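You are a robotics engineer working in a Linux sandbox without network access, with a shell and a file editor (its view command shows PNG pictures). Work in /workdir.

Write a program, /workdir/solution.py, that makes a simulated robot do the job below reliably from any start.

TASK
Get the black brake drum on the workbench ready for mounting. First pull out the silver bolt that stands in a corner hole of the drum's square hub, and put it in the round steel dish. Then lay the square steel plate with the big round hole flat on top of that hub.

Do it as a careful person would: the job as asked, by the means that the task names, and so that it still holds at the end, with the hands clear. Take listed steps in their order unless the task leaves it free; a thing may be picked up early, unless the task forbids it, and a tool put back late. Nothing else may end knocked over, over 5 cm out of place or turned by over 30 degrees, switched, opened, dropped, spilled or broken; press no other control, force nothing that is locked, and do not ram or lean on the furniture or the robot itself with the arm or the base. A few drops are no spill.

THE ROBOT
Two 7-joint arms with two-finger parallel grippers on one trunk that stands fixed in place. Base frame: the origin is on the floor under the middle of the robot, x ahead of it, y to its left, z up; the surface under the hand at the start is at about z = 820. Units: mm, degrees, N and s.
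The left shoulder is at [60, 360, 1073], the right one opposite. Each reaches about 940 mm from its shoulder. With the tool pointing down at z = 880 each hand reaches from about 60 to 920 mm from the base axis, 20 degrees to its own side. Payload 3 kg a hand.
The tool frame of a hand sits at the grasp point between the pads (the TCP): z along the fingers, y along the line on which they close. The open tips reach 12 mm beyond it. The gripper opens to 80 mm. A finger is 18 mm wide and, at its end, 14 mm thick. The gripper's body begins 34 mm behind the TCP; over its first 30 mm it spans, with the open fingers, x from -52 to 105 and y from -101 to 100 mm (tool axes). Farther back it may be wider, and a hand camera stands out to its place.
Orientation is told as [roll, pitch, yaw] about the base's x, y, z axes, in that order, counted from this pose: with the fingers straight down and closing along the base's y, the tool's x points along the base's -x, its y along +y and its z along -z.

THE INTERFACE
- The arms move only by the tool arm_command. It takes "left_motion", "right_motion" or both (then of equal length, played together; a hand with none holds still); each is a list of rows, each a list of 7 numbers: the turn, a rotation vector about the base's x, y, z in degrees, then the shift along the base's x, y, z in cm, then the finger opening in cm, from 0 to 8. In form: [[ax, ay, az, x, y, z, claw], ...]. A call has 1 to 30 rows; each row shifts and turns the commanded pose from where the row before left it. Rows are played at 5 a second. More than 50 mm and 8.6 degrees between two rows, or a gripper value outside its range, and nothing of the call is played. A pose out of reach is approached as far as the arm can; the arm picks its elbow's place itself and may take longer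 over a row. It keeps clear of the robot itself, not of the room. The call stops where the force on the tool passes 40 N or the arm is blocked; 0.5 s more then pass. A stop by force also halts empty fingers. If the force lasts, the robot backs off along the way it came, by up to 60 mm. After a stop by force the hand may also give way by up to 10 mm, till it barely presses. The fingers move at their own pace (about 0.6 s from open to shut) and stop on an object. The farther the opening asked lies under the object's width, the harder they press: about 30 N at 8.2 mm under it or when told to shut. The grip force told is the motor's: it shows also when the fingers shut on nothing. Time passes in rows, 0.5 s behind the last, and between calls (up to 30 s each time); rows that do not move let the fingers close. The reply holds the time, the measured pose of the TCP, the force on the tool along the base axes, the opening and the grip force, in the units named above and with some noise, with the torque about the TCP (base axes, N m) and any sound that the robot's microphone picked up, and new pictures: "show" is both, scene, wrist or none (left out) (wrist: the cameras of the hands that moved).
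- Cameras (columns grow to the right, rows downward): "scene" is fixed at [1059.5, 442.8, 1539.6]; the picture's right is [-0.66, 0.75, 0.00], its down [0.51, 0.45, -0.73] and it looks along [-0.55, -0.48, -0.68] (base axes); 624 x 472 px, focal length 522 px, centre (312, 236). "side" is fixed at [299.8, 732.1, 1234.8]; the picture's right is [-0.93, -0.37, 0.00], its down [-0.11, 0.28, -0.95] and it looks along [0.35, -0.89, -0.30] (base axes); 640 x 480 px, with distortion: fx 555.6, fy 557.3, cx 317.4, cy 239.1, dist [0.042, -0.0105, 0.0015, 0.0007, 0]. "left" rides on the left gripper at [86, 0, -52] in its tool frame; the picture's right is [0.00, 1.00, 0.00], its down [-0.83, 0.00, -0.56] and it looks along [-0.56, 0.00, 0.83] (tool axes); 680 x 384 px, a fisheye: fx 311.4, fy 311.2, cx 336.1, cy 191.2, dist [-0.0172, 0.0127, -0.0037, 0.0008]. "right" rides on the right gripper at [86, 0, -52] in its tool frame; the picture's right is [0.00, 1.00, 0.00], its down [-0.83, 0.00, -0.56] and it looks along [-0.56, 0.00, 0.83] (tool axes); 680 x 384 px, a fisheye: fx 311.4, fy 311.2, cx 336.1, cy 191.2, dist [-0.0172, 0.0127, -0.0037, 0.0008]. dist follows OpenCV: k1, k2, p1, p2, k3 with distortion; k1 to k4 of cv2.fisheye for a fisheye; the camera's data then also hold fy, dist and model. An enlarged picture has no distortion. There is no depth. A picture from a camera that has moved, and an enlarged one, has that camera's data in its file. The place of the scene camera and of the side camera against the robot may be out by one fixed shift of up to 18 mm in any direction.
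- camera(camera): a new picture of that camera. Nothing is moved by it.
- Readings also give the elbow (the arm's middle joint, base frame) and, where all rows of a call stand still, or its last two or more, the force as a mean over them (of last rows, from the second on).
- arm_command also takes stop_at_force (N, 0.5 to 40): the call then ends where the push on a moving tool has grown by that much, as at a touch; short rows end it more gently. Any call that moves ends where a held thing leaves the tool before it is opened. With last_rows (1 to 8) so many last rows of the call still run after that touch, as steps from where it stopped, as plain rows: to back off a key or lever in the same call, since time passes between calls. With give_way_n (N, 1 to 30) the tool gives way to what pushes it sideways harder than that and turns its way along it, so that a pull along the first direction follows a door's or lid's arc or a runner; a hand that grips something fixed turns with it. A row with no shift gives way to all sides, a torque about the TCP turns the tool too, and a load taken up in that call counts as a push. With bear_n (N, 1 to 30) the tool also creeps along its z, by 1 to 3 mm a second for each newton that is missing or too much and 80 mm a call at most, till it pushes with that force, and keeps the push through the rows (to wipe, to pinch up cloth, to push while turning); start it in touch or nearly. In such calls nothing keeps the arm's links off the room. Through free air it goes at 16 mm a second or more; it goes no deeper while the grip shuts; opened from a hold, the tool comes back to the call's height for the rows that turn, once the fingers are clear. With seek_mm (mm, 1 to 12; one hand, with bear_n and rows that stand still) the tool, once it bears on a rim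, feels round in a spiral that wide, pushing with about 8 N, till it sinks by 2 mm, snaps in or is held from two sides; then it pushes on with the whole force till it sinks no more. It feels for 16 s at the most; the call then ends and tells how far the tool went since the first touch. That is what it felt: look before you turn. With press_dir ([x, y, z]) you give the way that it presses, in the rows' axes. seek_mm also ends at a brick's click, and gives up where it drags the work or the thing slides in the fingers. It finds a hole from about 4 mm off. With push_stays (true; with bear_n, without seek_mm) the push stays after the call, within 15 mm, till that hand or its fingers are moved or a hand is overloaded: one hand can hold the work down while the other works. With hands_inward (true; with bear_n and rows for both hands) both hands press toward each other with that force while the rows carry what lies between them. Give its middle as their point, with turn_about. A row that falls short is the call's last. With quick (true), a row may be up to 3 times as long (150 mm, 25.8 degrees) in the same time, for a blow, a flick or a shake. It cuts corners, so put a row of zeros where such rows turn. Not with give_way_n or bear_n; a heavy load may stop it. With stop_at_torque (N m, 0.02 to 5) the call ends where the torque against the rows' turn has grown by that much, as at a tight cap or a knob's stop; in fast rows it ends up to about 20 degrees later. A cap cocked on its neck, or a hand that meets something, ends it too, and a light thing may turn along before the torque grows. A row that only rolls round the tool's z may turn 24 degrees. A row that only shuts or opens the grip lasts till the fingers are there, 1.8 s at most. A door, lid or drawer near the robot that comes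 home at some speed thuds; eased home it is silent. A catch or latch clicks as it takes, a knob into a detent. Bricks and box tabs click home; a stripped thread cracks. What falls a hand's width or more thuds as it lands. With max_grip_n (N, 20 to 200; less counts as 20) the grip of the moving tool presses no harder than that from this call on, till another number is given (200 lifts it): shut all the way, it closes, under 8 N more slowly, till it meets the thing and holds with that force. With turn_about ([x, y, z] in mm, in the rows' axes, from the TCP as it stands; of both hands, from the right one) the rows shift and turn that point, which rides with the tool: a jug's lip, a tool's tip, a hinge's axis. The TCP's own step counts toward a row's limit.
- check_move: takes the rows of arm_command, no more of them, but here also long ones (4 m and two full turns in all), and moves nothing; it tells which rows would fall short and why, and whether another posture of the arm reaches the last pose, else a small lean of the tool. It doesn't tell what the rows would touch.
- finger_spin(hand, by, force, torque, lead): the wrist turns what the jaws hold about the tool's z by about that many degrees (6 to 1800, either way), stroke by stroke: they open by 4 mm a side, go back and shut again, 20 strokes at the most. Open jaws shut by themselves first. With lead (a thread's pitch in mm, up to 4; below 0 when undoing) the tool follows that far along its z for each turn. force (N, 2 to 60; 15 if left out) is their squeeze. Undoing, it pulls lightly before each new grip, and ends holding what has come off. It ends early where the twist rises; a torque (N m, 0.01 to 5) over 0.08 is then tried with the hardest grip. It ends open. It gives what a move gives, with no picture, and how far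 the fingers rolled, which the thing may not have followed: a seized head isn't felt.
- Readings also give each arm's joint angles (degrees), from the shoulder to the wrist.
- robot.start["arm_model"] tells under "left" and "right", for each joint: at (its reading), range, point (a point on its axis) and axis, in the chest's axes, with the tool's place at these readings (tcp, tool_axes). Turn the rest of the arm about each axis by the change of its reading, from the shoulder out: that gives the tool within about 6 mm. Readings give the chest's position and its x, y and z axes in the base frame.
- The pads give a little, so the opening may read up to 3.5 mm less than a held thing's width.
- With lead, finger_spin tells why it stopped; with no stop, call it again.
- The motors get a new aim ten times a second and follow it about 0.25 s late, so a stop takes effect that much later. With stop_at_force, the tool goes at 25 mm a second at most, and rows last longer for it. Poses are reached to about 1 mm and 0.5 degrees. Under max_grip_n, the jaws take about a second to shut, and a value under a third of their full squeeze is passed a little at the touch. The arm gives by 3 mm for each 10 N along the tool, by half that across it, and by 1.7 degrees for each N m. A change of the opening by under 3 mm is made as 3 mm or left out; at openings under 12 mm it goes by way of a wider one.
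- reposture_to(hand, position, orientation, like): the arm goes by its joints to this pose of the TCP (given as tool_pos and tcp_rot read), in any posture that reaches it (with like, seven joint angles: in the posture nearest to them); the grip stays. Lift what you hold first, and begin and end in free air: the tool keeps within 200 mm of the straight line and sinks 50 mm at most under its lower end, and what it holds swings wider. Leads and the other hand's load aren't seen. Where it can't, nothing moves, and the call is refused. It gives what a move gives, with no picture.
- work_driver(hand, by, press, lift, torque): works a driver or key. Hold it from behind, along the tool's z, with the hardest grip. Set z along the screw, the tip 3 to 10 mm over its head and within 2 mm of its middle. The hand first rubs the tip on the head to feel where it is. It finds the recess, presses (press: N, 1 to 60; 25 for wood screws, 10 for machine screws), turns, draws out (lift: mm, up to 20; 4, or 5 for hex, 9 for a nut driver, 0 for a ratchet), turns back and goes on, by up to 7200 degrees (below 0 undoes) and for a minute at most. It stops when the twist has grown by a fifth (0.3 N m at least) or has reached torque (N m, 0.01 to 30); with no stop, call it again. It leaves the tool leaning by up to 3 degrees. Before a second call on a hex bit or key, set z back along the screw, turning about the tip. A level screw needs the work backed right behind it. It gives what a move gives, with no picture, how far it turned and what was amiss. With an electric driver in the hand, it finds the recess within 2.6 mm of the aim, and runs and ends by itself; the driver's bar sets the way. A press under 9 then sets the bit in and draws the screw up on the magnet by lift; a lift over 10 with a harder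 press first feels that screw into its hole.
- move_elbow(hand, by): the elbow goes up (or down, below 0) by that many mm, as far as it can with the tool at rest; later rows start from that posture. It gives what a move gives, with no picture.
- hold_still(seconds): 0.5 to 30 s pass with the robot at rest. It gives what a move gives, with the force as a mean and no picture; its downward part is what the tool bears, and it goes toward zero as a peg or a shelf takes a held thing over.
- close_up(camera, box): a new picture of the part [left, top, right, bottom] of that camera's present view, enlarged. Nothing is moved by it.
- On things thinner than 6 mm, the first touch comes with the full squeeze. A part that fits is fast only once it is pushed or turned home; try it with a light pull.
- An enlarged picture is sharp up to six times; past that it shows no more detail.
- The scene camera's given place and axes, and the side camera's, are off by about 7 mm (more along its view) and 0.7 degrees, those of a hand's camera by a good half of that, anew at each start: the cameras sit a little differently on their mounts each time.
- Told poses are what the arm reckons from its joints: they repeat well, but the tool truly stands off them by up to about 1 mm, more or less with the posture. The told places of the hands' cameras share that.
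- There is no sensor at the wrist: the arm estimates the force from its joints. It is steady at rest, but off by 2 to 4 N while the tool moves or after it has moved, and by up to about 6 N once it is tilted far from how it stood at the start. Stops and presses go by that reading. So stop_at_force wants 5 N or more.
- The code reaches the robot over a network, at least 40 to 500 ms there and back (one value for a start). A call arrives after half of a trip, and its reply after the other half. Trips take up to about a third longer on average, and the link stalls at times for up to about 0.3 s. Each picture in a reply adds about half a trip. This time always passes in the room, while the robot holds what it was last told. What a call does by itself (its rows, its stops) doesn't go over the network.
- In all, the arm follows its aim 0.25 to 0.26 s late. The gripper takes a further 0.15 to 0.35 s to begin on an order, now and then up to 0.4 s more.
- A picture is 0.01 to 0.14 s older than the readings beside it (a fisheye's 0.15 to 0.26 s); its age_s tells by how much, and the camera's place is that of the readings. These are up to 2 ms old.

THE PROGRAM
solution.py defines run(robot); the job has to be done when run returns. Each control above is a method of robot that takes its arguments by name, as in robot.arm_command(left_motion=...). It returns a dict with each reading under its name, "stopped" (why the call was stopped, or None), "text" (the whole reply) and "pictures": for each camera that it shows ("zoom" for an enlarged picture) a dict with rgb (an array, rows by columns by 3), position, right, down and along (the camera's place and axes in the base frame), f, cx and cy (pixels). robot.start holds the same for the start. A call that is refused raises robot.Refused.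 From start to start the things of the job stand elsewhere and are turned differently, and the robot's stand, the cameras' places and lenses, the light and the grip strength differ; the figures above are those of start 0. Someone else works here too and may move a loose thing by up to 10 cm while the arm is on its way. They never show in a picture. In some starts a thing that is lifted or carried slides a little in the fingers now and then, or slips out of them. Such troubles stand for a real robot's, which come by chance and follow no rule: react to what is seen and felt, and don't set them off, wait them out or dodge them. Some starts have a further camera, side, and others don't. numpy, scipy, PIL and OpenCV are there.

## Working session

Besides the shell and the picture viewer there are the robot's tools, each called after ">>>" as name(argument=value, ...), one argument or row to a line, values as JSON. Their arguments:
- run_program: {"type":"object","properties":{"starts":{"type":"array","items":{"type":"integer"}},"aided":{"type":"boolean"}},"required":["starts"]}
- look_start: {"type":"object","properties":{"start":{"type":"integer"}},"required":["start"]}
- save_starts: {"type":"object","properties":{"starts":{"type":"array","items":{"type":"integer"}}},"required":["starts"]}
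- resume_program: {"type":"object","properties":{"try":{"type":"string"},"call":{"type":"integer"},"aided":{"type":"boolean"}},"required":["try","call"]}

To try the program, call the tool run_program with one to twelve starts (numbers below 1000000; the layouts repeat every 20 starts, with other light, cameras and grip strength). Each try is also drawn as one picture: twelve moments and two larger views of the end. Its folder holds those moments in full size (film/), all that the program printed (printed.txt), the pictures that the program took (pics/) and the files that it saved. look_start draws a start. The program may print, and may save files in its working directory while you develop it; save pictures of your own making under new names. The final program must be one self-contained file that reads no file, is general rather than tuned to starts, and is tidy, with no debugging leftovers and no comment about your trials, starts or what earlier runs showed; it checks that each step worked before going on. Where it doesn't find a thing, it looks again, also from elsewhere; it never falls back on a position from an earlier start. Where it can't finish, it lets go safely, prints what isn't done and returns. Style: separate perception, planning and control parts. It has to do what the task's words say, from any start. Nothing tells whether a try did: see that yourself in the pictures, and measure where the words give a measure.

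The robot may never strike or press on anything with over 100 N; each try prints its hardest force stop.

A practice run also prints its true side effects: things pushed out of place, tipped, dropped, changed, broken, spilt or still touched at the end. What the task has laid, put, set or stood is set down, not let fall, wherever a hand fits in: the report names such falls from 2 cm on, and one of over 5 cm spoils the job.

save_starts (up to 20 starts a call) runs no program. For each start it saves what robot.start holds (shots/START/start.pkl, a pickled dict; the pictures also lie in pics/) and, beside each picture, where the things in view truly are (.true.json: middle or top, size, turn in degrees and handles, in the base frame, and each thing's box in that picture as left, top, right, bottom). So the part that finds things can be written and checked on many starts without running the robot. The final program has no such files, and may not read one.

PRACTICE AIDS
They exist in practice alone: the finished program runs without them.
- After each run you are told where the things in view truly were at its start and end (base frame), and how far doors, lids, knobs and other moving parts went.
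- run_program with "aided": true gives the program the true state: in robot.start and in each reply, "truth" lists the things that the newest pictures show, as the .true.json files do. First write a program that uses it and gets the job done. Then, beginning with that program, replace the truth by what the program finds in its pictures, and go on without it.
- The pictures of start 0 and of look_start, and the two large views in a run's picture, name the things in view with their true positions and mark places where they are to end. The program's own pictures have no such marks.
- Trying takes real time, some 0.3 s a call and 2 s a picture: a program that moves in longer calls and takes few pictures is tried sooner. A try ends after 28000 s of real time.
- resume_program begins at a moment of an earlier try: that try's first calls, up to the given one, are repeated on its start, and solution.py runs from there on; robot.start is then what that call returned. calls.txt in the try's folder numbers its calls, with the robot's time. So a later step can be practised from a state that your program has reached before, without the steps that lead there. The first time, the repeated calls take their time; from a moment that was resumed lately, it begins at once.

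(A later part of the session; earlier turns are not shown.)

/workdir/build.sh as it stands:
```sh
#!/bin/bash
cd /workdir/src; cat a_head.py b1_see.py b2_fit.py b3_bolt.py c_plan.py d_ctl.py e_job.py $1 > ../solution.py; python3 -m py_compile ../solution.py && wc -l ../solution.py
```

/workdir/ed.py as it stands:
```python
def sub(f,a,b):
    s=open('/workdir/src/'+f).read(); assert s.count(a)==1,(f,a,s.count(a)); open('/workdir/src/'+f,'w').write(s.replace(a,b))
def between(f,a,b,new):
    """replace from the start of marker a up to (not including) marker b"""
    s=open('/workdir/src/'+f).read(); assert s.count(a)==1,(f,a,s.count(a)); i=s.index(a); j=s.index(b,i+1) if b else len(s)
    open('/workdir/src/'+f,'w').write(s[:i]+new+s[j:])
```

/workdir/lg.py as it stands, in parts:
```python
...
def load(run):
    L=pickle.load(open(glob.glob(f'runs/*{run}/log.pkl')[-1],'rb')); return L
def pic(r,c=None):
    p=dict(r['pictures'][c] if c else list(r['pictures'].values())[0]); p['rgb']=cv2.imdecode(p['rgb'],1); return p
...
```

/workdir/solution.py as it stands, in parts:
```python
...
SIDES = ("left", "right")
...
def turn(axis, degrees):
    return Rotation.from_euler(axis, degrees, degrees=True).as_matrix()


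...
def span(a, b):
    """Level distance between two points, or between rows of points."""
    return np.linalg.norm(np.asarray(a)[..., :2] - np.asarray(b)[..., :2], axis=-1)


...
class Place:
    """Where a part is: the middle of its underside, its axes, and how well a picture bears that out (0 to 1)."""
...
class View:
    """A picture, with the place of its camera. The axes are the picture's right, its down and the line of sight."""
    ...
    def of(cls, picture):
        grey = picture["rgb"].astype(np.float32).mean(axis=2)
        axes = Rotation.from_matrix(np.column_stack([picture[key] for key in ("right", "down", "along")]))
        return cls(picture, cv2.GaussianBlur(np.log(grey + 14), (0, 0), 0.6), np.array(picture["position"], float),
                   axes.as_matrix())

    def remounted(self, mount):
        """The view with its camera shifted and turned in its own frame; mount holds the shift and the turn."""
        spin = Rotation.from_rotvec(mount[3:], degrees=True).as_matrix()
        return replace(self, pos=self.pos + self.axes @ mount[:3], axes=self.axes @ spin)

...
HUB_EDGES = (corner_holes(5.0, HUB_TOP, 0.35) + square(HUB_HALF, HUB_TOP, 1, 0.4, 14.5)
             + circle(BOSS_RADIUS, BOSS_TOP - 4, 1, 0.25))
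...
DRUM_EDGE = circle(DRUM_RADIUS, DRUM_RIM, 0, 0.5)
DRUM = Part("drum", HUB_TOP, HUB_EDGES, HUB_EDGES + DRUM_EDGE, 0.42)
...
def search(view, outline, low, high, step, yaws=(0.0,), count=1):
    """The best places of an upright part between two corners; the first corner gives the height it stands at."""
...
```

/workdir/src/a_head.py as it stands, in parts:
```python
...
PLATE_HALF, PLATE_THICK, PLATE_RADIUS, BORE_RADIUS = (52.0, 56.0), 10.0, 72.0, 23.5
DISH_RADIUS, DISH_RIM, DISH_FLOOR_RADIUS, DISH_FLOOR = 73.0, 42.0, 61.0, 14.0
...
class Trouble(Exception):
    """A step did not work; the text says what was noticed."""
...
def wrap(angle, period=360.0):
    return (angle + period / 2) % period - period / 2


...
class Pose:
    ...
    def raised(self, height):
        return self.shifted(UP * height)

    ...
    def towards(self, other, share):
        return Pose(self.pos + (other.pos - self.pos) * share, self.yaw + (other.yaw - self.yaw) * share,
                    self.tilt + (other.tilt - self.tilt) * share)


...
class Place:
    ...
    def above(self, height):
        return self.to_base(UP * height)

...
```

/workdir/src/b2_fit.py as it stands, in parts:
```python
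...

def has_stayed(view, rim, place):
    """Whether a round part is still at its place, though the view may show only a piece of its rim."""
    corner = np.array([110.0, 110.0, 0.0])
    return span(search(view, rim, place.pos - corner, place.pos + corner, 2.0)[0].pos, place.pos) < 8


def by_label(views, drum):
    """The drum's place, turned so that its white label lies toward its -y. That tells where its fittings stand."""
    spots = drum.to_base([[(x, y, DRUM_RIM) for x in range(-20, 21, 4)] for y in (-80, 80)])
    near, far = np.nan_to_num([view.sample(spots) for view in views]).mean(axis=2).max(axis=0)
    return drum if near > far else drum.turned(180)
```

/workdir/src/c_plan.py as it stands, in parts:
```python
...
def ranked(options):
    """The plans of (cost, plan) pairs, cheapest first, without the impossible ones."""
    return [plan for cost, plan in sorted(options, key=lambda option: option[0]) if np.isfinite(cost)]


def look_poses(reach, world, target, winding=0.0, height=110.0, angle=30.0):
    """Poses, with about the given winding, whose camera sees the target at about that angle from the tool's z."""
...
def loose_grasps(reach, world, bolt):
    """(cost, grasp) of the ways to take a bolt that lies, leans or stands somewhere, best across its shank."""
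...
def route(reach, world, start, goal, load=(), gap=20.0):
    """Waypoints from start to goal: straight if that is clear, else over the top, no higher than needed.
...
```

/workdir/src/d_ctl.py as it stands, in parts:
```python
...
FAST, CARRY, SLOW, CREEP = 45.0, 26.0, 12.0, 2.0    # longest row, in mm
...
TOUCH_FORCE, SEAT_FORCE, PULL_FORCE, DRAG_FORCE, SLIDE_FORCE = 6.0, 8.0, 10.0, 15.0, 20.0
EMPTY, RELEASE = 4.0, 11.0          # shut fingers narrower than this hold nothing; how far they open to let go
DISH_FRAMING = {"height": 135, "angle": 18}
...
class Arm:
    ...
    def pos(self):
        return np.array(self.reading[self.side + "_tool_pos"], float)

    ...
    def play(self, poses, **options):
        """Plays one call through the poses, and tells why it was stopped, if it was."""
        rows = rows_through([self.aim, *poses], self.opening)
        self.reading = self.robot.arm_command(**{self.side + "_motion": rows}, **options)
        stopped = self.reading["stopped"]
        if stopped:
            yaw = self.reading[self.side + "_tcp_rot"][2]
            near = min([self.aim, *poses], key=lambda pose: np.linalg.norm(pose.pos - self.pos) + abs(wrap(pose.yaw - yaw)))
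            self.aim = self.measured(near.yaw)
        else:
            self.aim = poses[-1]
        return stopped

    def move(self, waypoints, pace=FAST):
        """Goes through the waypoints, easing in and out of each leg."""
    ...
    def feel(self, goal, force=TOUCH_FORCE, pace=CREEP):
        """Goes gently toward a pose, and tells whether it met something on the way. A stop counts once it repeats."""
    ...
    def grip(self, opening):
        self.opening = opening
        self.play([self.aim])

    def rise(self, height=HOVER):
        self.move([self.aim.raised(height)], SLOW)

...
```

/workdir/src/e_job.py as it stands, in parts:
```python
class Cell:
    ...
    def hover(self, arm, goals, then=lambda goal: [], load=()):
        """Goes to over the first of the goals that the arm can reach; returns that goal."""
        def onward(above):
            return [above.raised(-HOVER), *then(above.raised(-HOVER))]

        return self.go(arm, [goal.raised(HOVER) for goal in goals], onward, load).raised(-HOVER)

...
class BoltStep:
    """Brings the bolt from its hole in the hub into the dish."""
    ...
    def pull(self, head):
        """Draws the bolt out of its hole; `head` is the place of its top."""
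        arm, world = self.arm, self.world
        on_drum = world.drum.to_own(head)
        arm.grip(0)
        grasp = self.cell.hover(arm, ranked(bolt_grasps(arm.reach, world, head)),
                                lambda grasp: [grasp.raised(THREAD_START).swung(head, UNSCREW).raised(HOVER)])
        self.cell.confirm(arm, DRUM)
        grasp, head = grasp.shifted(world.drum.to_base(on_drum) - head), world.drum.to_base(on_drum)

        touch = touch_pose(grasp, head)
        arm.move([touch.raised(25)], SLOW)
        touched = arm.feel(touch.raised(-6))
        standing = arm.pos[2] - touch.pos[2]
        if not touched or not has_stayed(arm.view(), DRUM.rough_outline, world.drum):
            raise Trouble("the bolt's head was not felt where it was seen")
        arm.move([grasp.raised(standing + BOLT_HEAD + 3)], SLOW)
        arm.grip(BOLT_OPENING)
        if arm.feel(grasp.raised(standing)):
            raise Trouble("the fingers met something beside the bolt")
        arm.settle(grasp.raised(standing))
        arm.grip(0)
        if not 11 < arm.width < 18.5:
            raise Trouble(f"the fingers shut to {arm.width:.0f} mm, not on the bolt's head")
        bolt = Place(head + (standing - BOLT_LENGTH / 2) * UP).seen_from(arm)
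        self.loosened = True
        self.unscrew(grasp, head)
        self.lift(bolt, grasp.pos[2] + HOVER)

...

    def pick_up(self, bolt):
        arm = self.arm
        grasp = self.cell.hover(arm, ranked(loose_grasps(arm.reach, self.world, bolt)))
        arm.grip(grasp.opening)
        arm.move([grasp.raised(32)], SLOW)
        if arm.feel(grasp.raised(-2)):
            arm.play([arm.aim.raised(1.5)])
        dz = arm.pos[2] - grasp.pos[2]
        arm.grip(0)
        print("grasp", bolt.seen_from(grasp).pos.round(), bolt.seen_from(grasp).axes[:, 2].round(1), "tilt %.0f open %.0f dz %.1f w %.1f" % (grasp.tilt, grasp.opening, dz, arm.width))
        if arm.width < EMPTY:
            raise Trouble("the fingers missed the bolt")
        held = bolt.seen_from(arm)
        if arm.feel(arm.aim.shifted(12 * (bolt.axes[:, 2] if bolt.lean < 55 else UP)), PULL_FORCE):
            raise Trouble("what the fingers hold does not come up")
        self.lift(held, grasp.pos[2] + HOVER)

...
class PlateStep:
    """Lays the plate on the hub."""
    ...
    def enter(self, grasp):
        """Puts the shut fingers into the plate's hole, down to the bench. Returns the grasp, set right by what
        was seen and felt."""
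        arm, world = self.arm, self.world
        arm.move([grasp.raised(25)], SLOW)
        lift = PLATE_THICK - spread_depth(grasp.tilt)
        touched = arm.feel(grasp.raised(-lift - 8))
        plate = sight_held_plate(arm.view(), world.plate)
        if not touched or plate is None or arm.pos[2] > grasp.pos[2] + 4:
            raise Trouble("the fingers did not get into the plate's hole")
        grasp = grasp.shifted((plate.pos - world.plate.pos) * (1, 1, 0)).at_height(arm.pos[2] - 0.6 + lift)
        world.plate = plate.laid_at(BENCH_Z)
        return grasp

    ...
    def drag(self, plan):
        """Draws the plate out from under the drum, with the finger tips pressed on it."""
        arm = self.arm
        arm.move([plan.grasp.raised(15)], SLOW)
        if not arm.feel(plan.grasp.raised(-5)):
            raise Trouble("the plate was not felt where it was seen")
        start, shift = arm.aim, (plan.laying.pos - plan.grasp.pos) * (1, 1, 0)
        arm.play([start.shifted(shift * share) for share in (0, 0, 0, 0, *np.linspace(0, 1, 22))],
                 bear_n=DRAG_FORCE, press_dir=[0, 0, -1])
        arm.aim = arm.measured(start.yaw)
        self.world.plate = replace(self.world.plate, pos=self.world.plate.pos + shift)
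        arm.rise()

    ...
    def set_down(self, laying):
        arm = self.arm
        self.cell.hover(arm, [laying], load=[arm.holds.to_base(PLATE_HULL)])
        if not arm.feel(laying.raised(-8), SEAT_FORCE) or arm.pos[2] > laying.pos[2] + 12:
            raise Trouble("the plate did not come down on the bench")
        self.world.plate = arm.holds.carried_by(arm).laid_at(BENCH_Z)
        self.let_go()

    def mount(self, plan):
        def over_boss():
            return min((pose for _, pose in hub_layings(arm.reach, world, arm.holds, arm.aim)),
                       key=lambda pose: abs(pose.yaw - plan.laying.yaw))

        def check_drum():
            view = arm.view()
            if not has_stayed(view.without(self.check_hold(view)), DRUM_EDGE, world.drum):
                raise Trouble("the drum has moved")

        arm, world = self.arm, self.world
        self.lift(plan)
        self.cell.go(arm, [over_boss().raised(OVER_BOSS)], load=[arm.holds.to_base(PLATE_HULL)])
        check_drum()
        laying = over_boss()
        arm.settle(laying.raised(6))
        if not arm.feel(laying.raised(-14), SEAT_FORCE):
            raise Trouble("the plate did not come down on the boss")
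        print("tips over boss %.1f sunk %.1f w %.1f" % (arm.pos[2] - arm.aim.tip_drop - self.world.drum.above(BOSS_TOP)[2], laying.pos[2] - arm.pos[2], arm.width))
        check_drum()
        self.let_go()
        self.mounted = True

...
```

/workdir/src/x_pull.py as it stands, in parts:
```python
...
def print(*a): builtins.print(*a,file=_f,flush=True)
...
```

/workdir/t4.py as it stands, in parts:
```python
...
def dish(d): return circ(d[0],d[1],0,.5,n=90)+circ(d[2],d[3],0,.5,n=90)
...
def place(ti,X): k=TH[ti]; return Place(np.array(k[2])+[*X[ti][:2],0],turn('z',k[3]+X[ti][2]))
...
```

```bash
cd /workdir && python3 - <<'E'
from ed import *
between('b2_fit.py','def has_stayed','def by_label','''def has_stayed(view, outline, place):
    """Whether a part is still at its place, though the view may show only a piece of its outline."""
    corner = np.array([110.0, 110.0, 0.0])
    best, = search(view, outline, place.pos - corner, place.pos + corner, 2.0, (place.yaw,))
    return span(best.pos, place.pos) < 8


''')
E
./build.sh x_dev.py
cat > t12.py <<'E'
import sys,glob,numpy as np
from lg import *
import solution as S
from solution import *
def truth_place(r,key):
    T=r.get('truth') or []; T=T['things'] if isinstance(T,dict) else T
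    t=[t for t in T if key in t['name']]
    return t[0] if t else None
for run in sys.argv[1:]:
    L=load(run)
    d0=truth_place(L[0][2],'drum'); print(run,d0 and {k:v for k,v in d0.items() if k!='box'})
    prev=None
    for i,(n,kw,r) in enumerate(L[:70]):
        if n=='camera' and kw['camera'] in SIDES and L[i-1][0]=='arm_command' and L[i-1][2]['stopped']:
            v=View.of(pic(r)).remounted(r['mounts'][kw['camera']])
            d=truth_place(r,'drum')
            for yaw in (d['yaw'],):
                pl=Place(np.array([*d['centre'][:2],820.]),turn('z',yaw))
                for ol,nm in ((DRUM.rough_outline,'rough'),(DRUM_EDGE,'edge'),(HUB_EDGES,'hub')):
                    c=np.array([110,110,0.]); b=search(v,ol,pl.pos-c,pl.pos+c,2.0,(pl.yaw,),2)
                    print(' ',i,nm,[( (x.pos-pl.pos)[:2].round().tolist(),round(x.score,2)) for x in b])
E
python3 t12.py 016_start13 016_start15 016_start17 016_start18 016_start20 016_start32
```

```text
1691 ../solution.py
016_start13 {'name': 'right brake drum', 'centre': [604.0, 14.0, 888.0], 'size': [249.0, 249.0, 137.0], 'yaw': -123.0, 'tilt': 0, 'foot_top_z': [820.0, 957.0]}
  33 rough [([-0.0, -0.0], 0.35), ([-54.0, 54.0], 0.2)]
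  33 edge [([2.0, -0.0], 0.51), ([52.0, -102.0], 0.15)]
  33 hub [([-1.0, -1.0], 0.31), ([-55.0, 55.0], 0.3)]
  64 rough [([-0.0, -0.0], 0.35), ([-52.0, 56.0], 0.2)]
  64 edge [([4.0, -0.0], 0.48), ([52.0, -102.0], 0.17)]
  64 hub [([-53.0, 55.0], 0.31), ([1.0, -1.0], 0.3)]
016_start15 {'name': 'right brake drum', 'centre': [791.0, -143.0, 888.0], 'size': [249.0, 249.0, 137.0], 'yaw': -131.0, 'tilt': 0, 'foot_top_z': [820.0, 957.0]}
  33 rough [([2.0, 4.0], 0.39), ([-38.0, -48.0], 0.19)]
  33 edge [([-0.0, 2.0], 0.48), ([64.0, 44.0], 0.18)]
  33 hub [([1.0, 3.0], 0.38), ([-39.0, -49.0], 0.31)]
  64 rough [([2.0, 2.0], 0.35), ([-102.0, -42.0], 0.19)]
  64 edge [([-0.0, 2.0], 0.44), ([66.0, 44.0], 0.19)]
  64 hub [([1.0, 3.0], 0.32), ([-103.0, -41.0], 0.28)]
016_start17 {'name': 'right brake drum', 'centre': [495.0, 396.0, 888.0], 'size': [249.0, 249.0, 137.0], 'yaw': 99.0, 'tilt': 0, 'foot_top_z': [820.0, 957.0]}
  33 rough [([2.0, -0.0], 0.51), ([72.0, 10.0], 0.34)]
  33 edge [([2.0, -0.0], 0.42), ([-64.0, -10.0], 0.2)]
  33 hub [([1.0, -1.0], 0.58), ([71.0, 11.0], 0.49)]
  64 rough [([2.0, -2.0], 0.51), ([72.0, 10.0], 0.35)]
  64 edge [([4.0, -0.0], 0.41), ([-64.0, -12.0], 0.21)]
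  64 hub [([1.0, -1.0], 0.57), ([71.0, 11.0], 0.49)]
016_start18 {'name': 'right brake drum', 'centre': [830.0, -236.0, 888.0], 'size': [249.0, 249.0, 137.0], 'yaw': 163.0, 'tilt': 0, 'foot_top_z': [820.0, 957.0]}
  33 rough [([2.0, -0.0], 0.4), ([14.0, -86.0], 0.2)]
  33 edge [([8.0, -6.0], 0.36), ([-8.0, -72.0], 0.2)]
  33 hub [([-1.0, -1.0], 0.46), ([57.0, 37.0], 0.26)]
  64 rough [([2.0, -0.0], 0.43), ([12.0, -86.0], 0.23)]
  64 edge [([8.0, -6.0], 0.36), ([-10.0, -72.0], 0.2)]
  64 hub [([1.0, -1.0], 0.49), ([13.0, -87.0], 0.3)]
016_start20 {'name': 'right brake drum', 'centre': [792.0, 14.0, 888.0], 'size': [249.0, 249.0, 137.0], 'yaw': -135.0, 'tilt': 0, 'foot_top_z': [820.0, 957.0]}
016_start32 {'name': 'right brake drum', 'centre': [738.0, -113.0, 888.0], 'size': [249.0, 249.0, 137.0], 'yaw': -166.0, 'tilt': 0, 'foot_top_z': [820.0, 957.0]}
  33 rough [([4.0, -0.0], 0.42), ([-22.0, 86.0], 0.19)]
  33 edge [([6.0, 2.0], 0.32), ([84.0, -60.0], 0.2)]
  33 hub [([3.0, -1.0], 0.47), ([-23.0, 85.0], 0.3)]
  64 rough [([2.0, -0.0], 0.43), ([-24.0, 86.0], 0.19)]
  64 edge [([4.0, -0.0], 0.35), ([80.0, -60.0], 0.2)]
  64 hub [([3.0, 1.0], 0.46), ([-25.0, 85.0], 0.29)]
```

```bash
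cd /workdir && python3 - <<'E'
from ed import *
between('b2_fit.py','def has_stayed','def by_label','''def has_stayed(view, outline, place):
    """Whether a part is still at its place, though the view may show only a piece of its outline."""
    here, anywhere = (search(view, outline, place.pos - corner, place.pos + corner, 2.0, (place.yaw,))[0]
                      for corner in ((7, 7, 0), (110, 110, 0)))
    return here.score > 0.8 * anywhere.score


''')
E
./build.sh x_dev.py
```

```text
1691 ../solution.py
```

>>> run_program(
  starts=[13,15,17,18,32,20],
  aided=true,
)

```text
start 13: the program ran to its end; ended at 331 s after 209 calls; force stops 2, the hardest at 40 N; side effects: none; picture: runs/017_start13/film.png
truly, at the start (base frame, mm): silver flange bolt middle [555.0, 7.0, 939.0], turned -123.0 degrees; steel parts dish middle [567.0, -311.0, 841.0], turned 35.0 degrees; steel setting plate middle [758.0, 256.0, 825.0], turned 90.0 degrees; right brake drum middle [604.0, 14.0, 888.0], turned -123.0 degrees; washer middle [580.0, -274.0, 835.0], turned 30.0 degrees; nut middle [561.0, -301.0, 838.0], turned 100.0 degrees; nut middle [597.0, -323.0, 838.0], turned 70.0 degrees; washer middle [529.0, -301.0, 835.0], turned 30.0 degrees; nut middle [555.0, -341.0, 838.0], turned 40.0 degrees; crumpled paper ball middle [706.0, -497.0, 846.0], turned -135.0 degrees
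truly, at the end (base frame, mm): silver flange bolt middle [587.0, -300.0, 842.0], turned -67.0 degrees; steel parts dish middle [567.0, -311.0, 841.0], turned 35.0 degrees; steel setting plate middle [603.0, 15.0, 947.0], turned 53.0 degrees; right brake drum middle [604.0, 14.0, 888.0], turned -122.0 degrees
[41 62s] Trouble: the right arm was stopped (stopped in row 4 (right hand): the held thing left the tool).
[64 93s] spot [557   5 948.] bolt [560  21 950.] lean 80 score 0.45
[71 115s] grasp [ 0 -0  6.] [-0   1  -0.2] tilt 0 open 61 dz -1.2 w 41.5
[73 119s] Trouble: the right arm was stopped (stopped in row 6 (right hand): the held thing left the tool).
[84 138s] Trouble: the bolt has slipped out.
[108 168s] spot [556   6 948.] bolt [559  15 955.] lean 30 score 0.42
[116 187s] grasp [10  0 14.] [-0.5  0  -0.9] tilt 0 open 39 dz 1.7 w 19.8
[133 213s] new area 950.0
[152 240s] mount left 8
[156 246s] Trouble: the fingers did not get into the plate's hole.
[179 283s] mount left 0
[198 313s] tips over boss 0.6 sunk 3.2 w 25.2
[207 326s] plate on hub 1.0 [-0.4  0.4  0.9] 0.1 -4.5

start 15: the program ran to its end; ended at 234 s after 130 calls; force stops 0; side effects: none; picture: runs/017_start15/film.png
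truly, at the start (base frame, mm): silver flange bolt middle [741.0, -143.0, 939.0], turned -131.0 degrees; steel parts dish middle [401.0, -35.0, 841.0], turned 2.0 degrees; steel setting plate middle [918.0, 337.0, 825.0], turned -152.0 degrees; right brake drum middle [791.0, -143.0, 888.0], turned -131.0 degrees; nut middle [420.0, -61.0, 838.0], turned 37.0 degrees; nut middle [375.0, -53.0, 838.0], turned 7.0 degrees; nut middle [402.0, -23.0, 838.0], turned 67.0 degrees; washer middle [432.0, -10.0, 835.0], turned -3.0 degrees; washer middle [374.0, -5.0, 835.0], turned -3.0 degrees; crumpled paper ball middle [671.0, -461.0, 846.0], turned -135.0 degrees
truly, at the end (base frame, mm): silver flange bolt middle [393.0, -2.0, 843.0], turned -51.0 degrees; steel parts dish middle [401.0, -34.0, 841.0], turned 3.0 degrees; steel setting plate middle [790.0, -141.0, 947.0], turned -137.0 degrees; right brake drum middle [791.0, -143.0, 888.0], turned -131.0 degrees
[56 91s] new area 1236.5
[73 124s] slide left 24
[104 189s] mount right 0
[120 220s] tips over boss 0.6 sunk 3.4 w 26.9
[128 228s] plate on hub 0.94 [-0.7  0.7  0.9] 0.1 -6.1

start 17: the program ran to its end; ended at 313 s after 209 calls; force stops 1, the hardest at 40 N; side effects: none; picture: runs/017_start17/film.png
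truly, at the start (base frame, mm): silver flange bolt middle [526.0, 434.0, 939.0], turned 99.0 degrees; steel parts dish middle [444.0, 72.0, 841.0], turned -44.0 degrees; steel setting plate middle [333.0, 736.0, 825.0], turned -166.0 degrees; right brake drum middle [495.0, 396.0, 888.0], turned 99.0 degrees; washer middle [483.0, 66.0, 835.0], turned -49.0 degrees; sponge middle [560.0, 630.0, 836.0]; nut middle [453.0, 80.0, 838.0], turned 21.0 degrees; nut middle [438.0, 40.0, 838.0], turned -9.0 degrees; washer middle [447.0, 111.0, 835.0], turned -49.0 degrees; nut middle [413.0, 78.0, 838.0], turned -39.0 degrees; crumpled paper ball middle [801.0, 98.0, 846.0], turned -90.0 degrees; yellow flange bolt middle [612.0, 765.0, 840.0], turned 21.0 degrees
truly, at the end (base frame, mm): silver flange bolt middle [422.0, 44.0, 842.0], turned 34.0 degrees; steel parts dish middle [444.0, 72.0, 841.0], turned -44.0 degrees; steel setting plate middle [495.0, 396.0, 947.0], turned -85.0 degrees; right brake drum middle [496.0, 396.0, 888.0], turned 99.0 degrees
[47 66s] Trouble: the left arm was stopped (stopped in row 8 (left hand): the held thing left the tool).
[86 125s] spot [438  62 844.] bolt [433  44 844.] lean 80 score 0.42
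[95 144s] grasp [-5 -0  3.] [-1  -0  -0.2] tilt 0 open 28 dz 9.0 w 7.2
[97 147s] Trouble: the left arm was stopped (stopped in row 5 (left hand): the held thing left the tool).
[136 205s] spot [424  68 844.] bolt [423  53 844.] lean 80 score 0.41
[143 220s] grasp [-5 -0  3.] [-1  -0  -0.2] tilt 0 open 28 dz -0.5 w 7.9
[162 243s] new area 1042.0
[181 272s] mount left 0
[199 302s] tips over boss 0.4 sunk 2.3 w 22.6
[207 310s] plate on hub 0.97 [-0   0.6  1.6] 0.3 -4.6

start 18: the program ran to its end; ended at 310 s after 153 calls; force stops 0; side effects: none; picture: runs/017_start18/film.png
truly, at the start (base frame, mm): silver flange bolt middle [810.0, -191.0, 939.0], turned 163.0 degrees; steel parts dish middle [489.0, 60.0, 841.0], turned 29.0 degrees; steel setting plate middle [835.0, 247.0, 825.0], turned 113.0 degrees; right brake drum middle [830.0, -236.0, 888.0], turned 163.0 degrees; washer middle [506.0, 96.0, 835.0], turned 24.0 degrees; nut middle [484.0, 71.0, 838.0], turned 94.0 degrees; washer middle [452.0, 75.0, 835.0], turned 24.0 degrees; nut middle [517.0, 45.0, 838.0], turned 64.0 degrees; crumpled paper ball middle [671.0, -461.0, 846.0], turned -135.0 degrees; nut middle [474.0, 32.0, 838.0], turned 34.0 degrees
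truly, at the end (base frame, mm): silver flange bolt middle [490.0, 14.0, 842.0], turned -125.0 degrees; steel parts dish middle [489.0, 60.0, 841.0], turned 29.0 degrees; steel setting plate middle [830.0, -236.0, 947.0], turned 159.0 degrees; right brake drum middle [830.0, -236.0, 888.0], turned 163.0 degrees
[56 106s] new area 977.75
[72 139s] Trouble: the plate has moved.
[88 173s] lift left -10
[126 257s] mount right -8
[143 293s] tips over boss 0.7 sunk 2.3 w 24.0
[151 304s] plate on hub 0.98 [-0.4  0   0.7] 0.0 -4.5

start 32: the program ran to its end; ended at 247 s after 156 calls; force stops 0; side effects: none; picture: runs/017_start32/film.png
truly, at the start (base frame, mm): silver flange bolt middle [697.0, -85.0, 939.0], turned -166.0 degrees; steel parts dish middle [451.0, -344.0, 841.0], turned 99.0 degrees; steel setting plate middle [559.0, 365.0, 825.0], turned 43.0 degrees; right brake drum middle [738.0, -113.0, 888.0], turned -166.0 degrees; sponge middle [710.0, 230.0, 836.0]; nut middle [475.0, -322.0, 838.0], turned 134.0 degrees; nut middle [473.0, -368.0, 838.0], turned 104.0 degrees; nut middle [439.0, -345.0, 838.0], turned 164.0 degrees; washer middle [423.0, -316.0, 835.0], turned 94.0 degrees
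truly, at the end (base frame, mm): silver flange bolt middle [486.0, -349.0, 842.0], turned 109.0 degrees; steel parts dish middle [451.0, -344.0, 841.0], turned 99.0 degrees; steel setting plate middle [739.0, -114.0, 947.0], turned 17.0 degrees; right brake drum middle [738.0, -113.0, 888.0], turned -166.0 degrees; washer middle [425.0, -374.0, 835.0], turned 94.0 degrees; nut middle [439.0, -345.0, 838.0], turned 164.0 degrees; nut middle [473.0, -371.0, 838.0], turned 104.0 degrees; washer middle [423.0, -316.0, 835.0], turned 94.0 degrees; nut middle [474.0, -322.0, 838.0], turned 134.0 degrees
[45 68s] Trouble: the right arm was stopped (stopped in row 9 (right hand): the held thing left the tool).
[83 121s] spot [ 647 -115  924.] bolt [ 641 -130  928.] lean 80 score 0.51
[89 138s] grasp [-10   3   2.] [-1   0.3 -0.2] tilt 0 open 33 dz 1.0 w 7.9
[107 162s] new area 863.25
[127 196s] mount left 15
[144 227s] tips over boss 0.5 sunk 1.3 w 30.3
[154 242s] plate on hub 0.99 [ 0  -1.5  1.5] 0.3 3.0

start 20: the program ran to its end; ended at 322 s after 191 calls; force stops 0; side effects: none; picture: runs/017_start20/film.png
truly, at the start (base frame, mm): silver flange bolt middle [743.0, 17.0, 939.0], turned -135.0 degrees; steel parts dish middle [587.0, -179.0, 841.0], turned -91.0 degrees; steel setting plate middle [706.0, 215.0, 825.0], turned -34.0 degrees; right brake drum middle [792.0, 14.0, 888.0], turned -135.0 degrees; nut middle [560.0, -197.0, 838.0], turned -56.0 degrees; nut middle [599.0, -181.0, 838.0], turned -26.0 degrees; nut middle [570.0, -153.0, 838.0], turned -86.0 degrees; washer middle [610.0, -212.0, 835.0], turned -96.0 degrees; washer middle [618.0, -154.0, 835.0], turned -96.0 degrees
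truly, at the end (base frame, mm): silver flange bolt middle [557.0, -180.0, 842.0], turned 20.0 degrees; steel parts dish middle [587.0, -179.0, 841.0], turned -91.0 degrees; steel setting plate middle [794.0, 15.0, 947.0], turned -142.0 degrees; right brake drum middle [792.0, 14.0, 888.0], turned -135.0 degrees
[31 48s] Trouble: the bolt's head was not felt where it was seen.
[60 96s] Trouble: the bolt's head was not felt where it was seen.
[117 196s] new area 621.5
[136 228s] mount left -8
[140 235s] Trouble: the fingers did not get into the plate's hole.
[163 270s] mount left 8
[179 301s] tips over boss 1.0 sunk -0.3 w 31.2
[189 316s] plate on hub 0.93 [-0.1  0.6  3 ] 0.2 -7.1
```

```bash
cd /workdir && python3 lg.py 017_start20 24 34 2; echo; python3 lg.py 017_start20 56 62;  python3 t12.py 017_start20
```

```text
24 36s l 27 F [674.3, -70.4, 1059.5] [0, 0, -108] f [-2, 1, 4] w 80.1 
25 CAM left silver=([743,17,939],-135,0) plate=([706,215,825],-34,0) drum=([792,14,888],-135,0)
26 38s l 1 F [674.3, -70.4, 1059.8] [0, 0, -108] f [-2, 1, 3] w 0.0 
27 check ok
28 43s l 16 F [741.4, 18.8, 1021.6] [0, -20, -26] f [0, 2, 2] w 0.0 
29 CAM left silver=([743,17,939],-135,0) plate=([706,215,825],-34,0) drum=([792,14,888],-135,0)
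30 45s l 3 F [747.7, 15.7, 1000.0] [0, -20, -26] f [0, 0, 3] w 0.0 
31 48s l 16 F6.0 [747.9, 15.0, 973.0] [0, -20, -26] f [0, 2, 7] w 0.0 
32 51s l 7 F [747.5, 16.2, 1024.2] [0, -20, -26] f [0, 1, 1] w 0.0 
33 52s l 1 F [747.5, 16.2, 1024.0] [0, -20, -26] f [0, 1, 1] w 80.1 

56 check ok
57 90s l 16 F [741.9, 18.1, 1021.5] [0, -20, -26] f [0, 2, 0] w 0.0 
58 CAM left silver=([743,17,939],-135,0) plate=([706,215,825],-34,0) drum=([792,14,888],-135,0)
59 92s l 3 F [748.0, 14.7, 1000.1] [0, -20, -26] f [0, 0, 2] w 0.0 
60 96s l 16 F6.0 [748.2, 14.7, 973.3] [0, -20, -26] f [0, 1, 8] w 0.0 
61 98s l 7 F [747.5, 15.5, 1024.5] [0, -20, -26] f [-1, 0, 1] w 0.0 
017_start20 {'name': 'right brake drum', 'centre': [792.0, 14.0, 888.0], 'size': [249.0, 249.0, 137.0], 'yaw': -135.0, 'tilt': 0, 'foot_top_z': [820.0, 957.0]}
```

View /workdir/v/m.png

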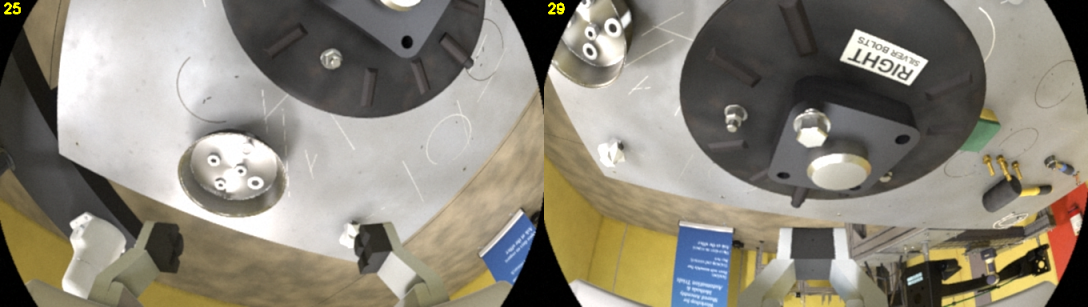

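```bash
cd /workdir && python3 lg.py 017_start13 36 44; python3 lg.py 017_start13 62 86 4; cp v/m.png v/m1.png;  python3 lg.py 017_start13 106 122;  python3 lg.py 017_start13 150 160 2
```

```text
36 53s r 6 F6.0 [552.7, 5.5, 966.5] [0, -20, 6] f [-2, 1, 5] w 34.0 
37 55s r 1 F [552.8, 5.6, 966.5] [0, -20, 6] f [-1, 2, 5] w 14.0 
38 57s r 19 F10.0 [553.9, 5.2, 977.8] [0, -20, 23] f [-2, 1, 3] w 14.0 stopped in row 10 (right hand): the force on the tool passed its limit at 40 N (the readings are from after th
39 59s r 8 F10.0 [554.9, 5.2, 983.8] [0, -20, 46] f [0, -1, 0] w 14.0 
40 61s r 5 F10.0 [554.4, 4.6, 993.4] [0, -20, 46] f [1, 0, -2] w 14.0 
41 62s r 4 F [555.4, 4.8, 1020.5] [0, -20, 46] f [1, 2, -3] w 0.0 stopped in row 4 (right hand): the held thing left the tool; the commanded pose is now the measured one
42 64s r 7 F [554.8, 4.7, 1075.6] [0, -20, 46] f [-1, 4, -2] w 0.0 
43 66s r 1 F [554.9, 4.7, 1075.4] [0, -20, 46] f [-1, 4, -2] w 79.5 
62 check ok
63 93s r 15 F [536.8, 0.9, 1037.2] [0, 0, -164] f [0, 2, 1] w 79.5 
64 CAM right silver=([561,22,949],-35,74) plate=([758,256,825],90,0) drum=([604,14,888],-122,0)
65 check ok
66 102s r 21 F [548.0, 11.9, 1023.9] [0, 0, 89] f [-1, -1, 1] w 79.5 
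67 107s r 21 F [558.8, 22.6, 1009.7] [0, 0, -18] f [0, 1, 1] w 79.5 
68 108s r 1 F [558.9, 22.6, 1009.7] [0, 0, -18] f [0, 1, 1] w 60.5 
69 109s r 3 F [559.1, 22.7, 986.7] [0, 0, -18] f [-1, 0, 1] w 60.5 
70 113s r 17 F6.0 [559.2, 22.7, 954.4] [0, 0, -18] f [0, 1, 4] w 60.5 
71 115s r 1 F [559.4, 22.8, 954.4] [0, 0, -18] f [0, 1, 6] w 41.5 
72 117s r 6 F10.0 [559.0, 22.6, 964.6] [0, 0, -18] f [0, 1, -3] w 41.5 
73 119s r 6 F [559.0, 22.9, 1010.0] [0, 0, -18] f [0, 1, 0] w 17.0 stopped in row 6 (right hand): the held thing left the tool; the commanded pose is now the measured one
74 121s r 7 F [558.8, 22.4, 1064.8] [0, 0, -18] f [1, 0, 0] w 0.0 
75 check ok
76 126s r 21 F [586.7, -310.6, 968.8] [0, 0, 6] f [2, 1, 1] w 0.0 
77 CAM right silver=([560,15,956],-64,32) plate=([758,256,825],90,0) drum=([604,14,888],-122,0)
78 check ok
79 128s r 4 F [610.2, -302.8, 912.2] [0, 0, 20] f [0, 1, 1] w 0.0 
80 129s r 1 F [610.5, -303.1, 902.0] [0, 0, 20] f [-1, 1, 2] w 0.0 
81 CAM right silver=([560,15,956],-64,32) plate=([758,256,825],90,0) drum=([604,14,888],-122,0)
82 136s r 28 F6.0 [610.1, -303.1, 846.4] [0, 0, 20] f [0, 0, 3] w 0.0 
83 137s r 2 F6.0 [610.0, -303.2, 846.4] [0, 0, 20] f [0, 0, 2] w 0.0 stopped in row 2 (right hand): the force on the tool changed by as much as was asked; the commanded pose now l
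84 138s r 2 F6.0 [609.9, -303.1, 846.4] [0, 0, 20] f [0, 0, 2] w 0.0 stopped in row 2 (right hand): the force on the tool changed by as much as was asked; the commanded pose now l
85 140s r 7 F [609.7, -303.3, 901.3] [0, 0, 20] f [-1, 0, -1] w 0.0 
106 check ok
107 168s r 15 F [537.2, -0.4, 1038.0] [0, 0, -164] f [-1, 2, -1] w 80.0 
108 CAM right silver=([560,15,956],-64,32) plate=([758,256,825],90,0) drum=([604,14,888],-122,0)
109 check ok
110 176s r 27 F [565.0, 22.5, 1022.8] [0, 0, 54] f [0, 1, 1] w 80.0 
111 178s r 1 F [565.0, 22.5, 1022.8] [0, 0, 54] f [0, 1, 1] w 38.8 
112 179s r 3 F [565.2, 22.7, 999.7] [0, 0, 54] f [0, 1, 2] w 38.8 
113 183s r 17 F6.0 [565.3, 22.8, 969.4] [0, 0, 54] f [0, 0, 1] w 38.8 stopped in row 17 (right hand): the force on the tool changed by as much as was asked; the commanded pose now 
114 185s r 2 F6.0 [565.3, 22.8, 969.4] [0, 0, 54] f [0, 0, 1] w 38.8 stopped in row 2 (right hand): the force on the tool changed by as much as was asked; the commanded pose now l
115 186s r 1 F [565.3, 22.7, 970.5] [0, 0, 54] f [0, 0, 0] w 38.8 
116 187s r 1 F [565.3, 22.7, 970.6] [0, 0, 54] f [0, 0, 0] w 19.8 
117 189s r 7 F10.0 [568.5, 27.4, 981.5] [0, 0, 54] f [0, -1, 0] w 19.8 
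118 191s r 6 F [568.8, 27.4, 1023.7] [0, 0, 54] f [0, -1, 0] w 19.8 
119 check ok
120 196s r 20 F [587.4, -310.1, 969.0] [0, 0, 5] f [1, 3, 0] w 19.8 
121 CAM right silver=([577,-311,954],-112,33) plate=([758,256,825],90,0) drum=([604,14,888],-122,0)
150 239s l 2 F [760.2, 253.9, 911.0] [0, 8, -9] f [-1, 0, 1] w 0.0 
151 240s l 1 F [760.5, 253.9, 892.2] [0, 8, -9] f [-1, -1, 1] w 0.0 
152 CAM left silver=([587,-300,842],-67,79) plate=([758,256,825],90,0) drum=([604,14,888],-122,0)
153 242s l 4 F [761.4, 253.7, 861.3] [0, 8, -9] f [-2, -1, 2] w 0.0 
154 245s l 18 F6.0 [761.3, 253.3, 842.9] [0, 8, -9] f [-1, -1, 2] w 0.0 stopped in row 12 (left hand): the force on the tool changed by as much as was asked; the commanded pose now l
155 246s l 9 F6.0 [761.2, 253.3, 842.9] [0, 8, -9] f [-2, 0, 1] w 0.0 stopped in row 3 (left hand): the force on the tool changed by as much as was asked; the commanded pose now li
156 CAM left silver=([587,-300,842],-67,79) plate=([707,207,825],95,0) drum=([604,14,888],-122,0)
157 249s l 7 F [761.2, 253.7, 897.3] [0, 8, -9] f [-2, -1, 0] w 0.0 
158 check ok
159 250s l 1 F [761.1, 254.1, 916.9] [0, 8, -9] f [-1, -1, 0] w 0.0 
```

View /workdir/v/m1.png

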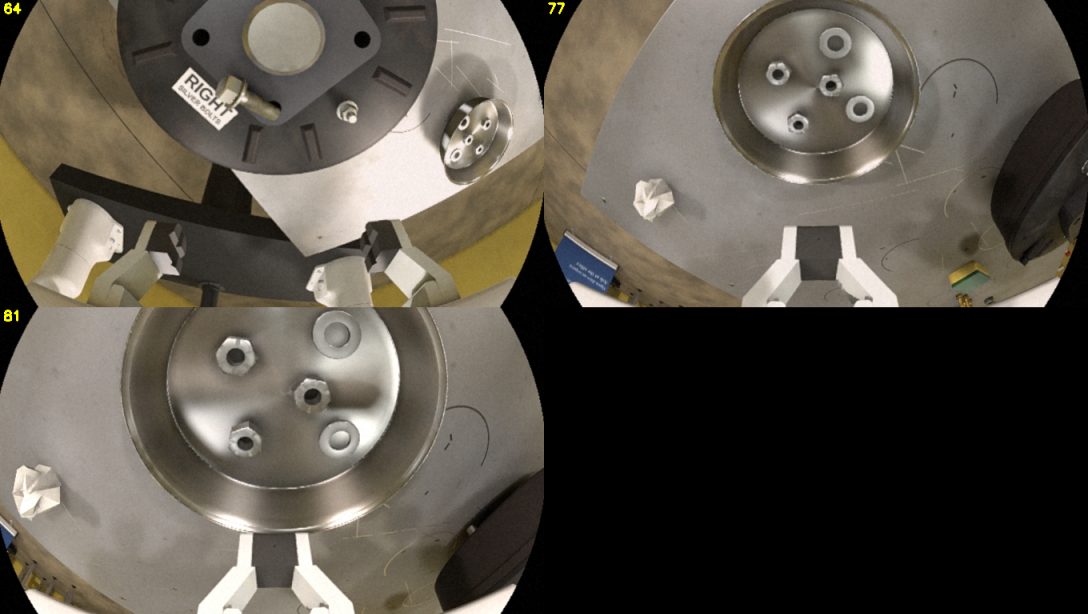

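```bash
cd /workdir && python3 lg.py 017_start17 42 49; python3 lg.py 017_start17 76 100 4; python3 lg.py 017_start17 134 147
```

```text
42 58s l 4 F [526.5, 436.6, 1020.6] [0, -20, -71] f [1, -1, -4] w 15.6 
43 check ok
44 63s l 22 F [447.4, 75.8, 968.0] [0, 0, -36] f [0, 1, -1] w 13.9 
45 CAM left silver=([445,77,937],143,22) plate=([333,736,825],-166,0) drum=([496,396,888],99,0)
46 check ok
47 66s l 8 F [406.7, 51.0, 932.5] [0, 10, -66] f [1, 1, -1] w 0.0 stopped in row 8 (left hand): the held thing left the tool; the commanded pose is now the measured one
48 68s l 7 F [406.5, 51.2, 988.2] [0, 10, -66] f [0, 0, -1] w 0.0 
76 113s l 21 F [420.2, 67.7, 934.7] [0, 0, 162] f [0, 1, -2] w 79.4 
77 CAM left silver=([432,43,842],38,79) plate=([333,736,825],-166,0) drum=([496,396,888],99,0)
78 check ok
79 117s l 15 F [428.5, 44.4, 934.8] [0, 0, -122] f [0, 1, 0] w 79.4 
80 CAM left silver=([432,43,842],38,79) plate=([333,736,825],-166,0) drum=([496,396,888],99,0)
81 check ok
82 121s l 15 F [453.5, 47.3, 934.2] [0, 0, -45] f [0, 1, -2] w 79.4 
83 CAM left silver=([432,43,842],38,79) plate=([333,736,825],-166,0) drum=([496,396,888],99,0)
84 check ok
85 125s l 15 F [456.2, 72.7, 934.9] [0, 0, 31] f [0, 0, -1] w 79.4 
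86 CAM left silver=([432,43,842],38,79) plate=([333,736,825],-166,0) drum=([496,396,888],99,0)
87 check ok
88 133s l 15 F [431.0, 47.5, 912.4] [0, 0, -45] f [2, 1, 0] w 79.4 
89 134s l 1 F [430.8, 47.4, 902.9] [0, 0, -45] f [1, 0, -1] w 79.4 
90 135s l 1 F [430.7, 47.5, 902.6] [0, 0, -45] f [1, 0, -1] w 27.6 
91 137s l 3 F [431.0, 47.5, 879.6] [0, 0, -45] f [2, 1, 1] w 27.6 
92 140s l 17 F6.0 [431.5, 47.0, 854.6] [0, 0, -45] f [1, 1, 0] w 27.8 stopped in row 15 (left hand): the force on the tool changed by as much as was asked; the commanded pose now l
93 142s l 5 F6.0 [431.4, 47.4, 854.6] [0, 0, -45] f [0, 0, 0] w 27.8 stopped in row 3 (left hand): the force on the tool changed by as much as was asked; the commanded pose now li
94 142s l 1 F [431.0, 47.4, 856.0] [0, 0, -45] f [1, 0, -1] w 27.6 
95 144s l 1 F [431.1, 47.3, 856.3] [0, 0, -45] f [0, -1, -1] w 7.2 
96 145s l 6 F10.0 [430.9, 47.6, 868.3] [0, 0, -45] f [0, 1, -3] w 7.2 
97 147s l 5 F [430.7, 47.9, 901.7] [0, 0, -45] f [1, 1, -2] w 0.0 stopped in row 5 (left hand): the held thing left the tool; the commanded pose is now the measured one
98 149s l 7 F [430.7, 47.8, 957.0] [0, 0, -45] f [0, -1, -1] w 0.0 
99 150s l 1 F [430.7, 47.8, 956.8] [0, 0, -45] f [0, -1, -1] w 79.9 
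134 check ok
135 205s l 15 F [441.6, 77.5, 934.1] [0, 0, 31] f [0, 0, 0] w 79.9 
136 CAM left silver=([421,53,842],38,79) plate=([333,736,825],-166,0) drum=([496,396,888],99,0)
137 check ok
138 211s l 15 F [420.1, 56.3, 912.6] [0, 0, -45] f [1, 0, -1] w 79.9 
139 212s l 1 F [420.3, 56.0, 902.8] [0, 0, -45] f [3, 0, 0] w 79.9 
140 213s l 1 F [420.3, 56.1, 902.7] [0, 0, -45] f [3, 0, 0] w 27.8 
141 214s l 3 F [420.2, 56.3, 879.5] [0, 0, -45] f [2, 1, 0] w 27.8 
142 218s l 17 F6.0 [420.1, 56.1, 846.5] [0, 0, -45] f [-2, 1, 3] w 27.8 
143 220s l 1 F [420.5, 56.3, 846.5] [0, 0, -45] f [0, 2, 3] w 7.9 
144 221s l 6 F10.0 [419.6, 56.2, 857.1] [0, 0, -45] f [1, 0, -1] w 7.9 
145 223s l 6 F [420.6, 55.8, 902.6] [0, 0, -45] f [0, 0, -1] w 7.9 
146 check ok
```

View /workdir/v/m.png

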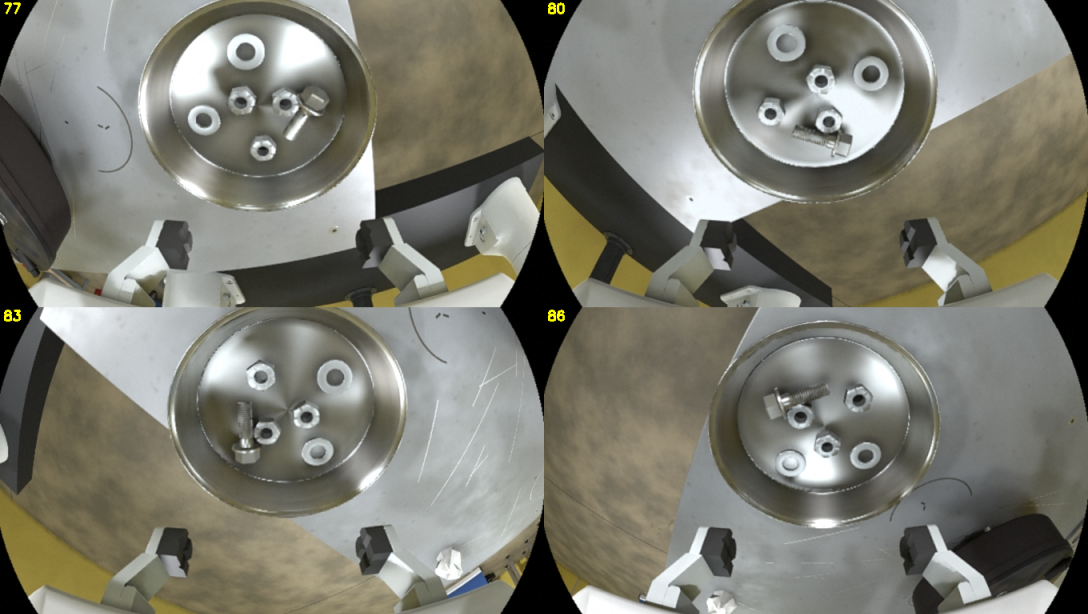

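```bash
cd /workdir && python3 - <<'E'
from ed import *
sub('d_ctl.py','''        if stopped:
            yaw = self''','''        if stopped and "left the tool" in stopped:
            self.holds = None
        if stopped:
            yaw = self''')
sub('d_ctl.py','''EMPTY, RELEASE''','''OVERRUN = 12.0                      # how far past an expected touch the tool feels, since the arm gives
EMPTY, RELEASE''')
sub('e_job.py','touched = arm.feel(touch.raised(-6))','touched = arm.feel(touch.raised(-OVERRUN))')
sub('e_job.py','touched = arm.feel(grasp.raised(-lift - 8))','touched = arm.feel(grasp.raised(-lift - OVERRUN))')
sub('e_job.py','if not arm.feel(plan.grasp.raised(-5)):','if not arm.feel(plan.grasp.raised(-OVERRUN)):')
sub('e_job.py','if not arm.feel(laying.raised(-8), SEAT_FORCE) or','if not arm.feel(laying.raised(-OVERRUN), SEAT_FORCE) or')
sub('e_job.py','if not arm.feel(laying.raised(-14), SEAT_FORCE):','if not arm.feel(laying.raised(-PLATE_THICK / 2 - OVERRUN), SEAT_FORCE):')
between('e_job.py','    def pick_up(self, bolt):','        arm.grip(0)\n        print("grasp"','''    def straddle(self, bolt):
        """Brings the open fingers down beside the loose bolt; where something is in their way, it tries elsewhere."""
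        arm = self.arm
        grasps = ranked(loose_grasps(arm.reach, self.world, bolt))
        for tries_left in range(4)[::-1]:
            grasp = self.cell.hover(arm, grasps)
            arm.grip(grasp.opening)
            arm.move([grasp.raised(32)], SLOW)
            if arm.feel(grasp.raised(-2)):
                arm.play([arm.aim.raised(1.5)])
            grasps = [other for other in grasps
                      if span(other.pos, grasp.pos) > 8 or abs(wrap(other.yaw - grasp.yaw, 180)) > 40]
            if arm.pos[2] < grasp.pos[2] + 5 or not (grasps and tries_left):
                return grasp
            print("blocked", round(arm.pos[2] - grasp.pos[2], 1))
            arm.rise()

    def pick_up(self, bolt):
        arm = self.arm
        grasp = self.straddle(bolt)
        dz = arm.pos[2] - grasp.pos[2]
''')
sub('e_job.py','''        if arm.width < EMPTY:
            arm.holds = None
        elif not arm.holds and arm.opening == 0:
            arm.grip(arm.width + RELEASE)
''','''        arm.grip(arm.opening)
        if arm.width < EMPTY:
            arm.holds = None
        elif not arm.holds and arm.opening == 0:
            arm.grip(arm.width + RELEASE)
''')
E
cat > src/x_drop.py <<'E'

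_lay = BoltStep.lay_in_dish
def _drop(self):
    if getattr(self, 'dropped', 0) >= 1:
        return _lay(self)
    self.dropped = getattr(self, 'dropped', 0) + 1
    arm, world = self.arm, self.world
    rng = np.random.default_rng(int(abs(self.cell.robot.start['left_tool_pos'][0] * 10 + world.dish.pos[0] * 1000)))
    goal = look_poses(arm.reach, world, world.dish.above(DISH_FLOOR), 0, **DISH_FRAMING)[0]
    way = route(arm.reach, world, arm.aim, goal)
    path = [arm.aim] + way
    k = int(np.argmax([span(a.pos, b.pos) for a, b in zip(path, path[1:])]))
    share = rng.uniform(0.08, 0.9)
    arm.move(path[1:k + 1] + [path[k].towards(path[k + 1], share)], CARRY)
    print('DROP at', arm.pos.round(), 'share %.2f' % share)
    arm.holds = None
    arm.grip(40)
    arm.grip(0)
    raise Trouble('test drop')
BoltStep.lay_in_dish = _drop
PlateStep.attempt = lambda self: None
E
./build.sh "x_drop.py x_dev.py"
```

```text
1729 ../solution.py
```

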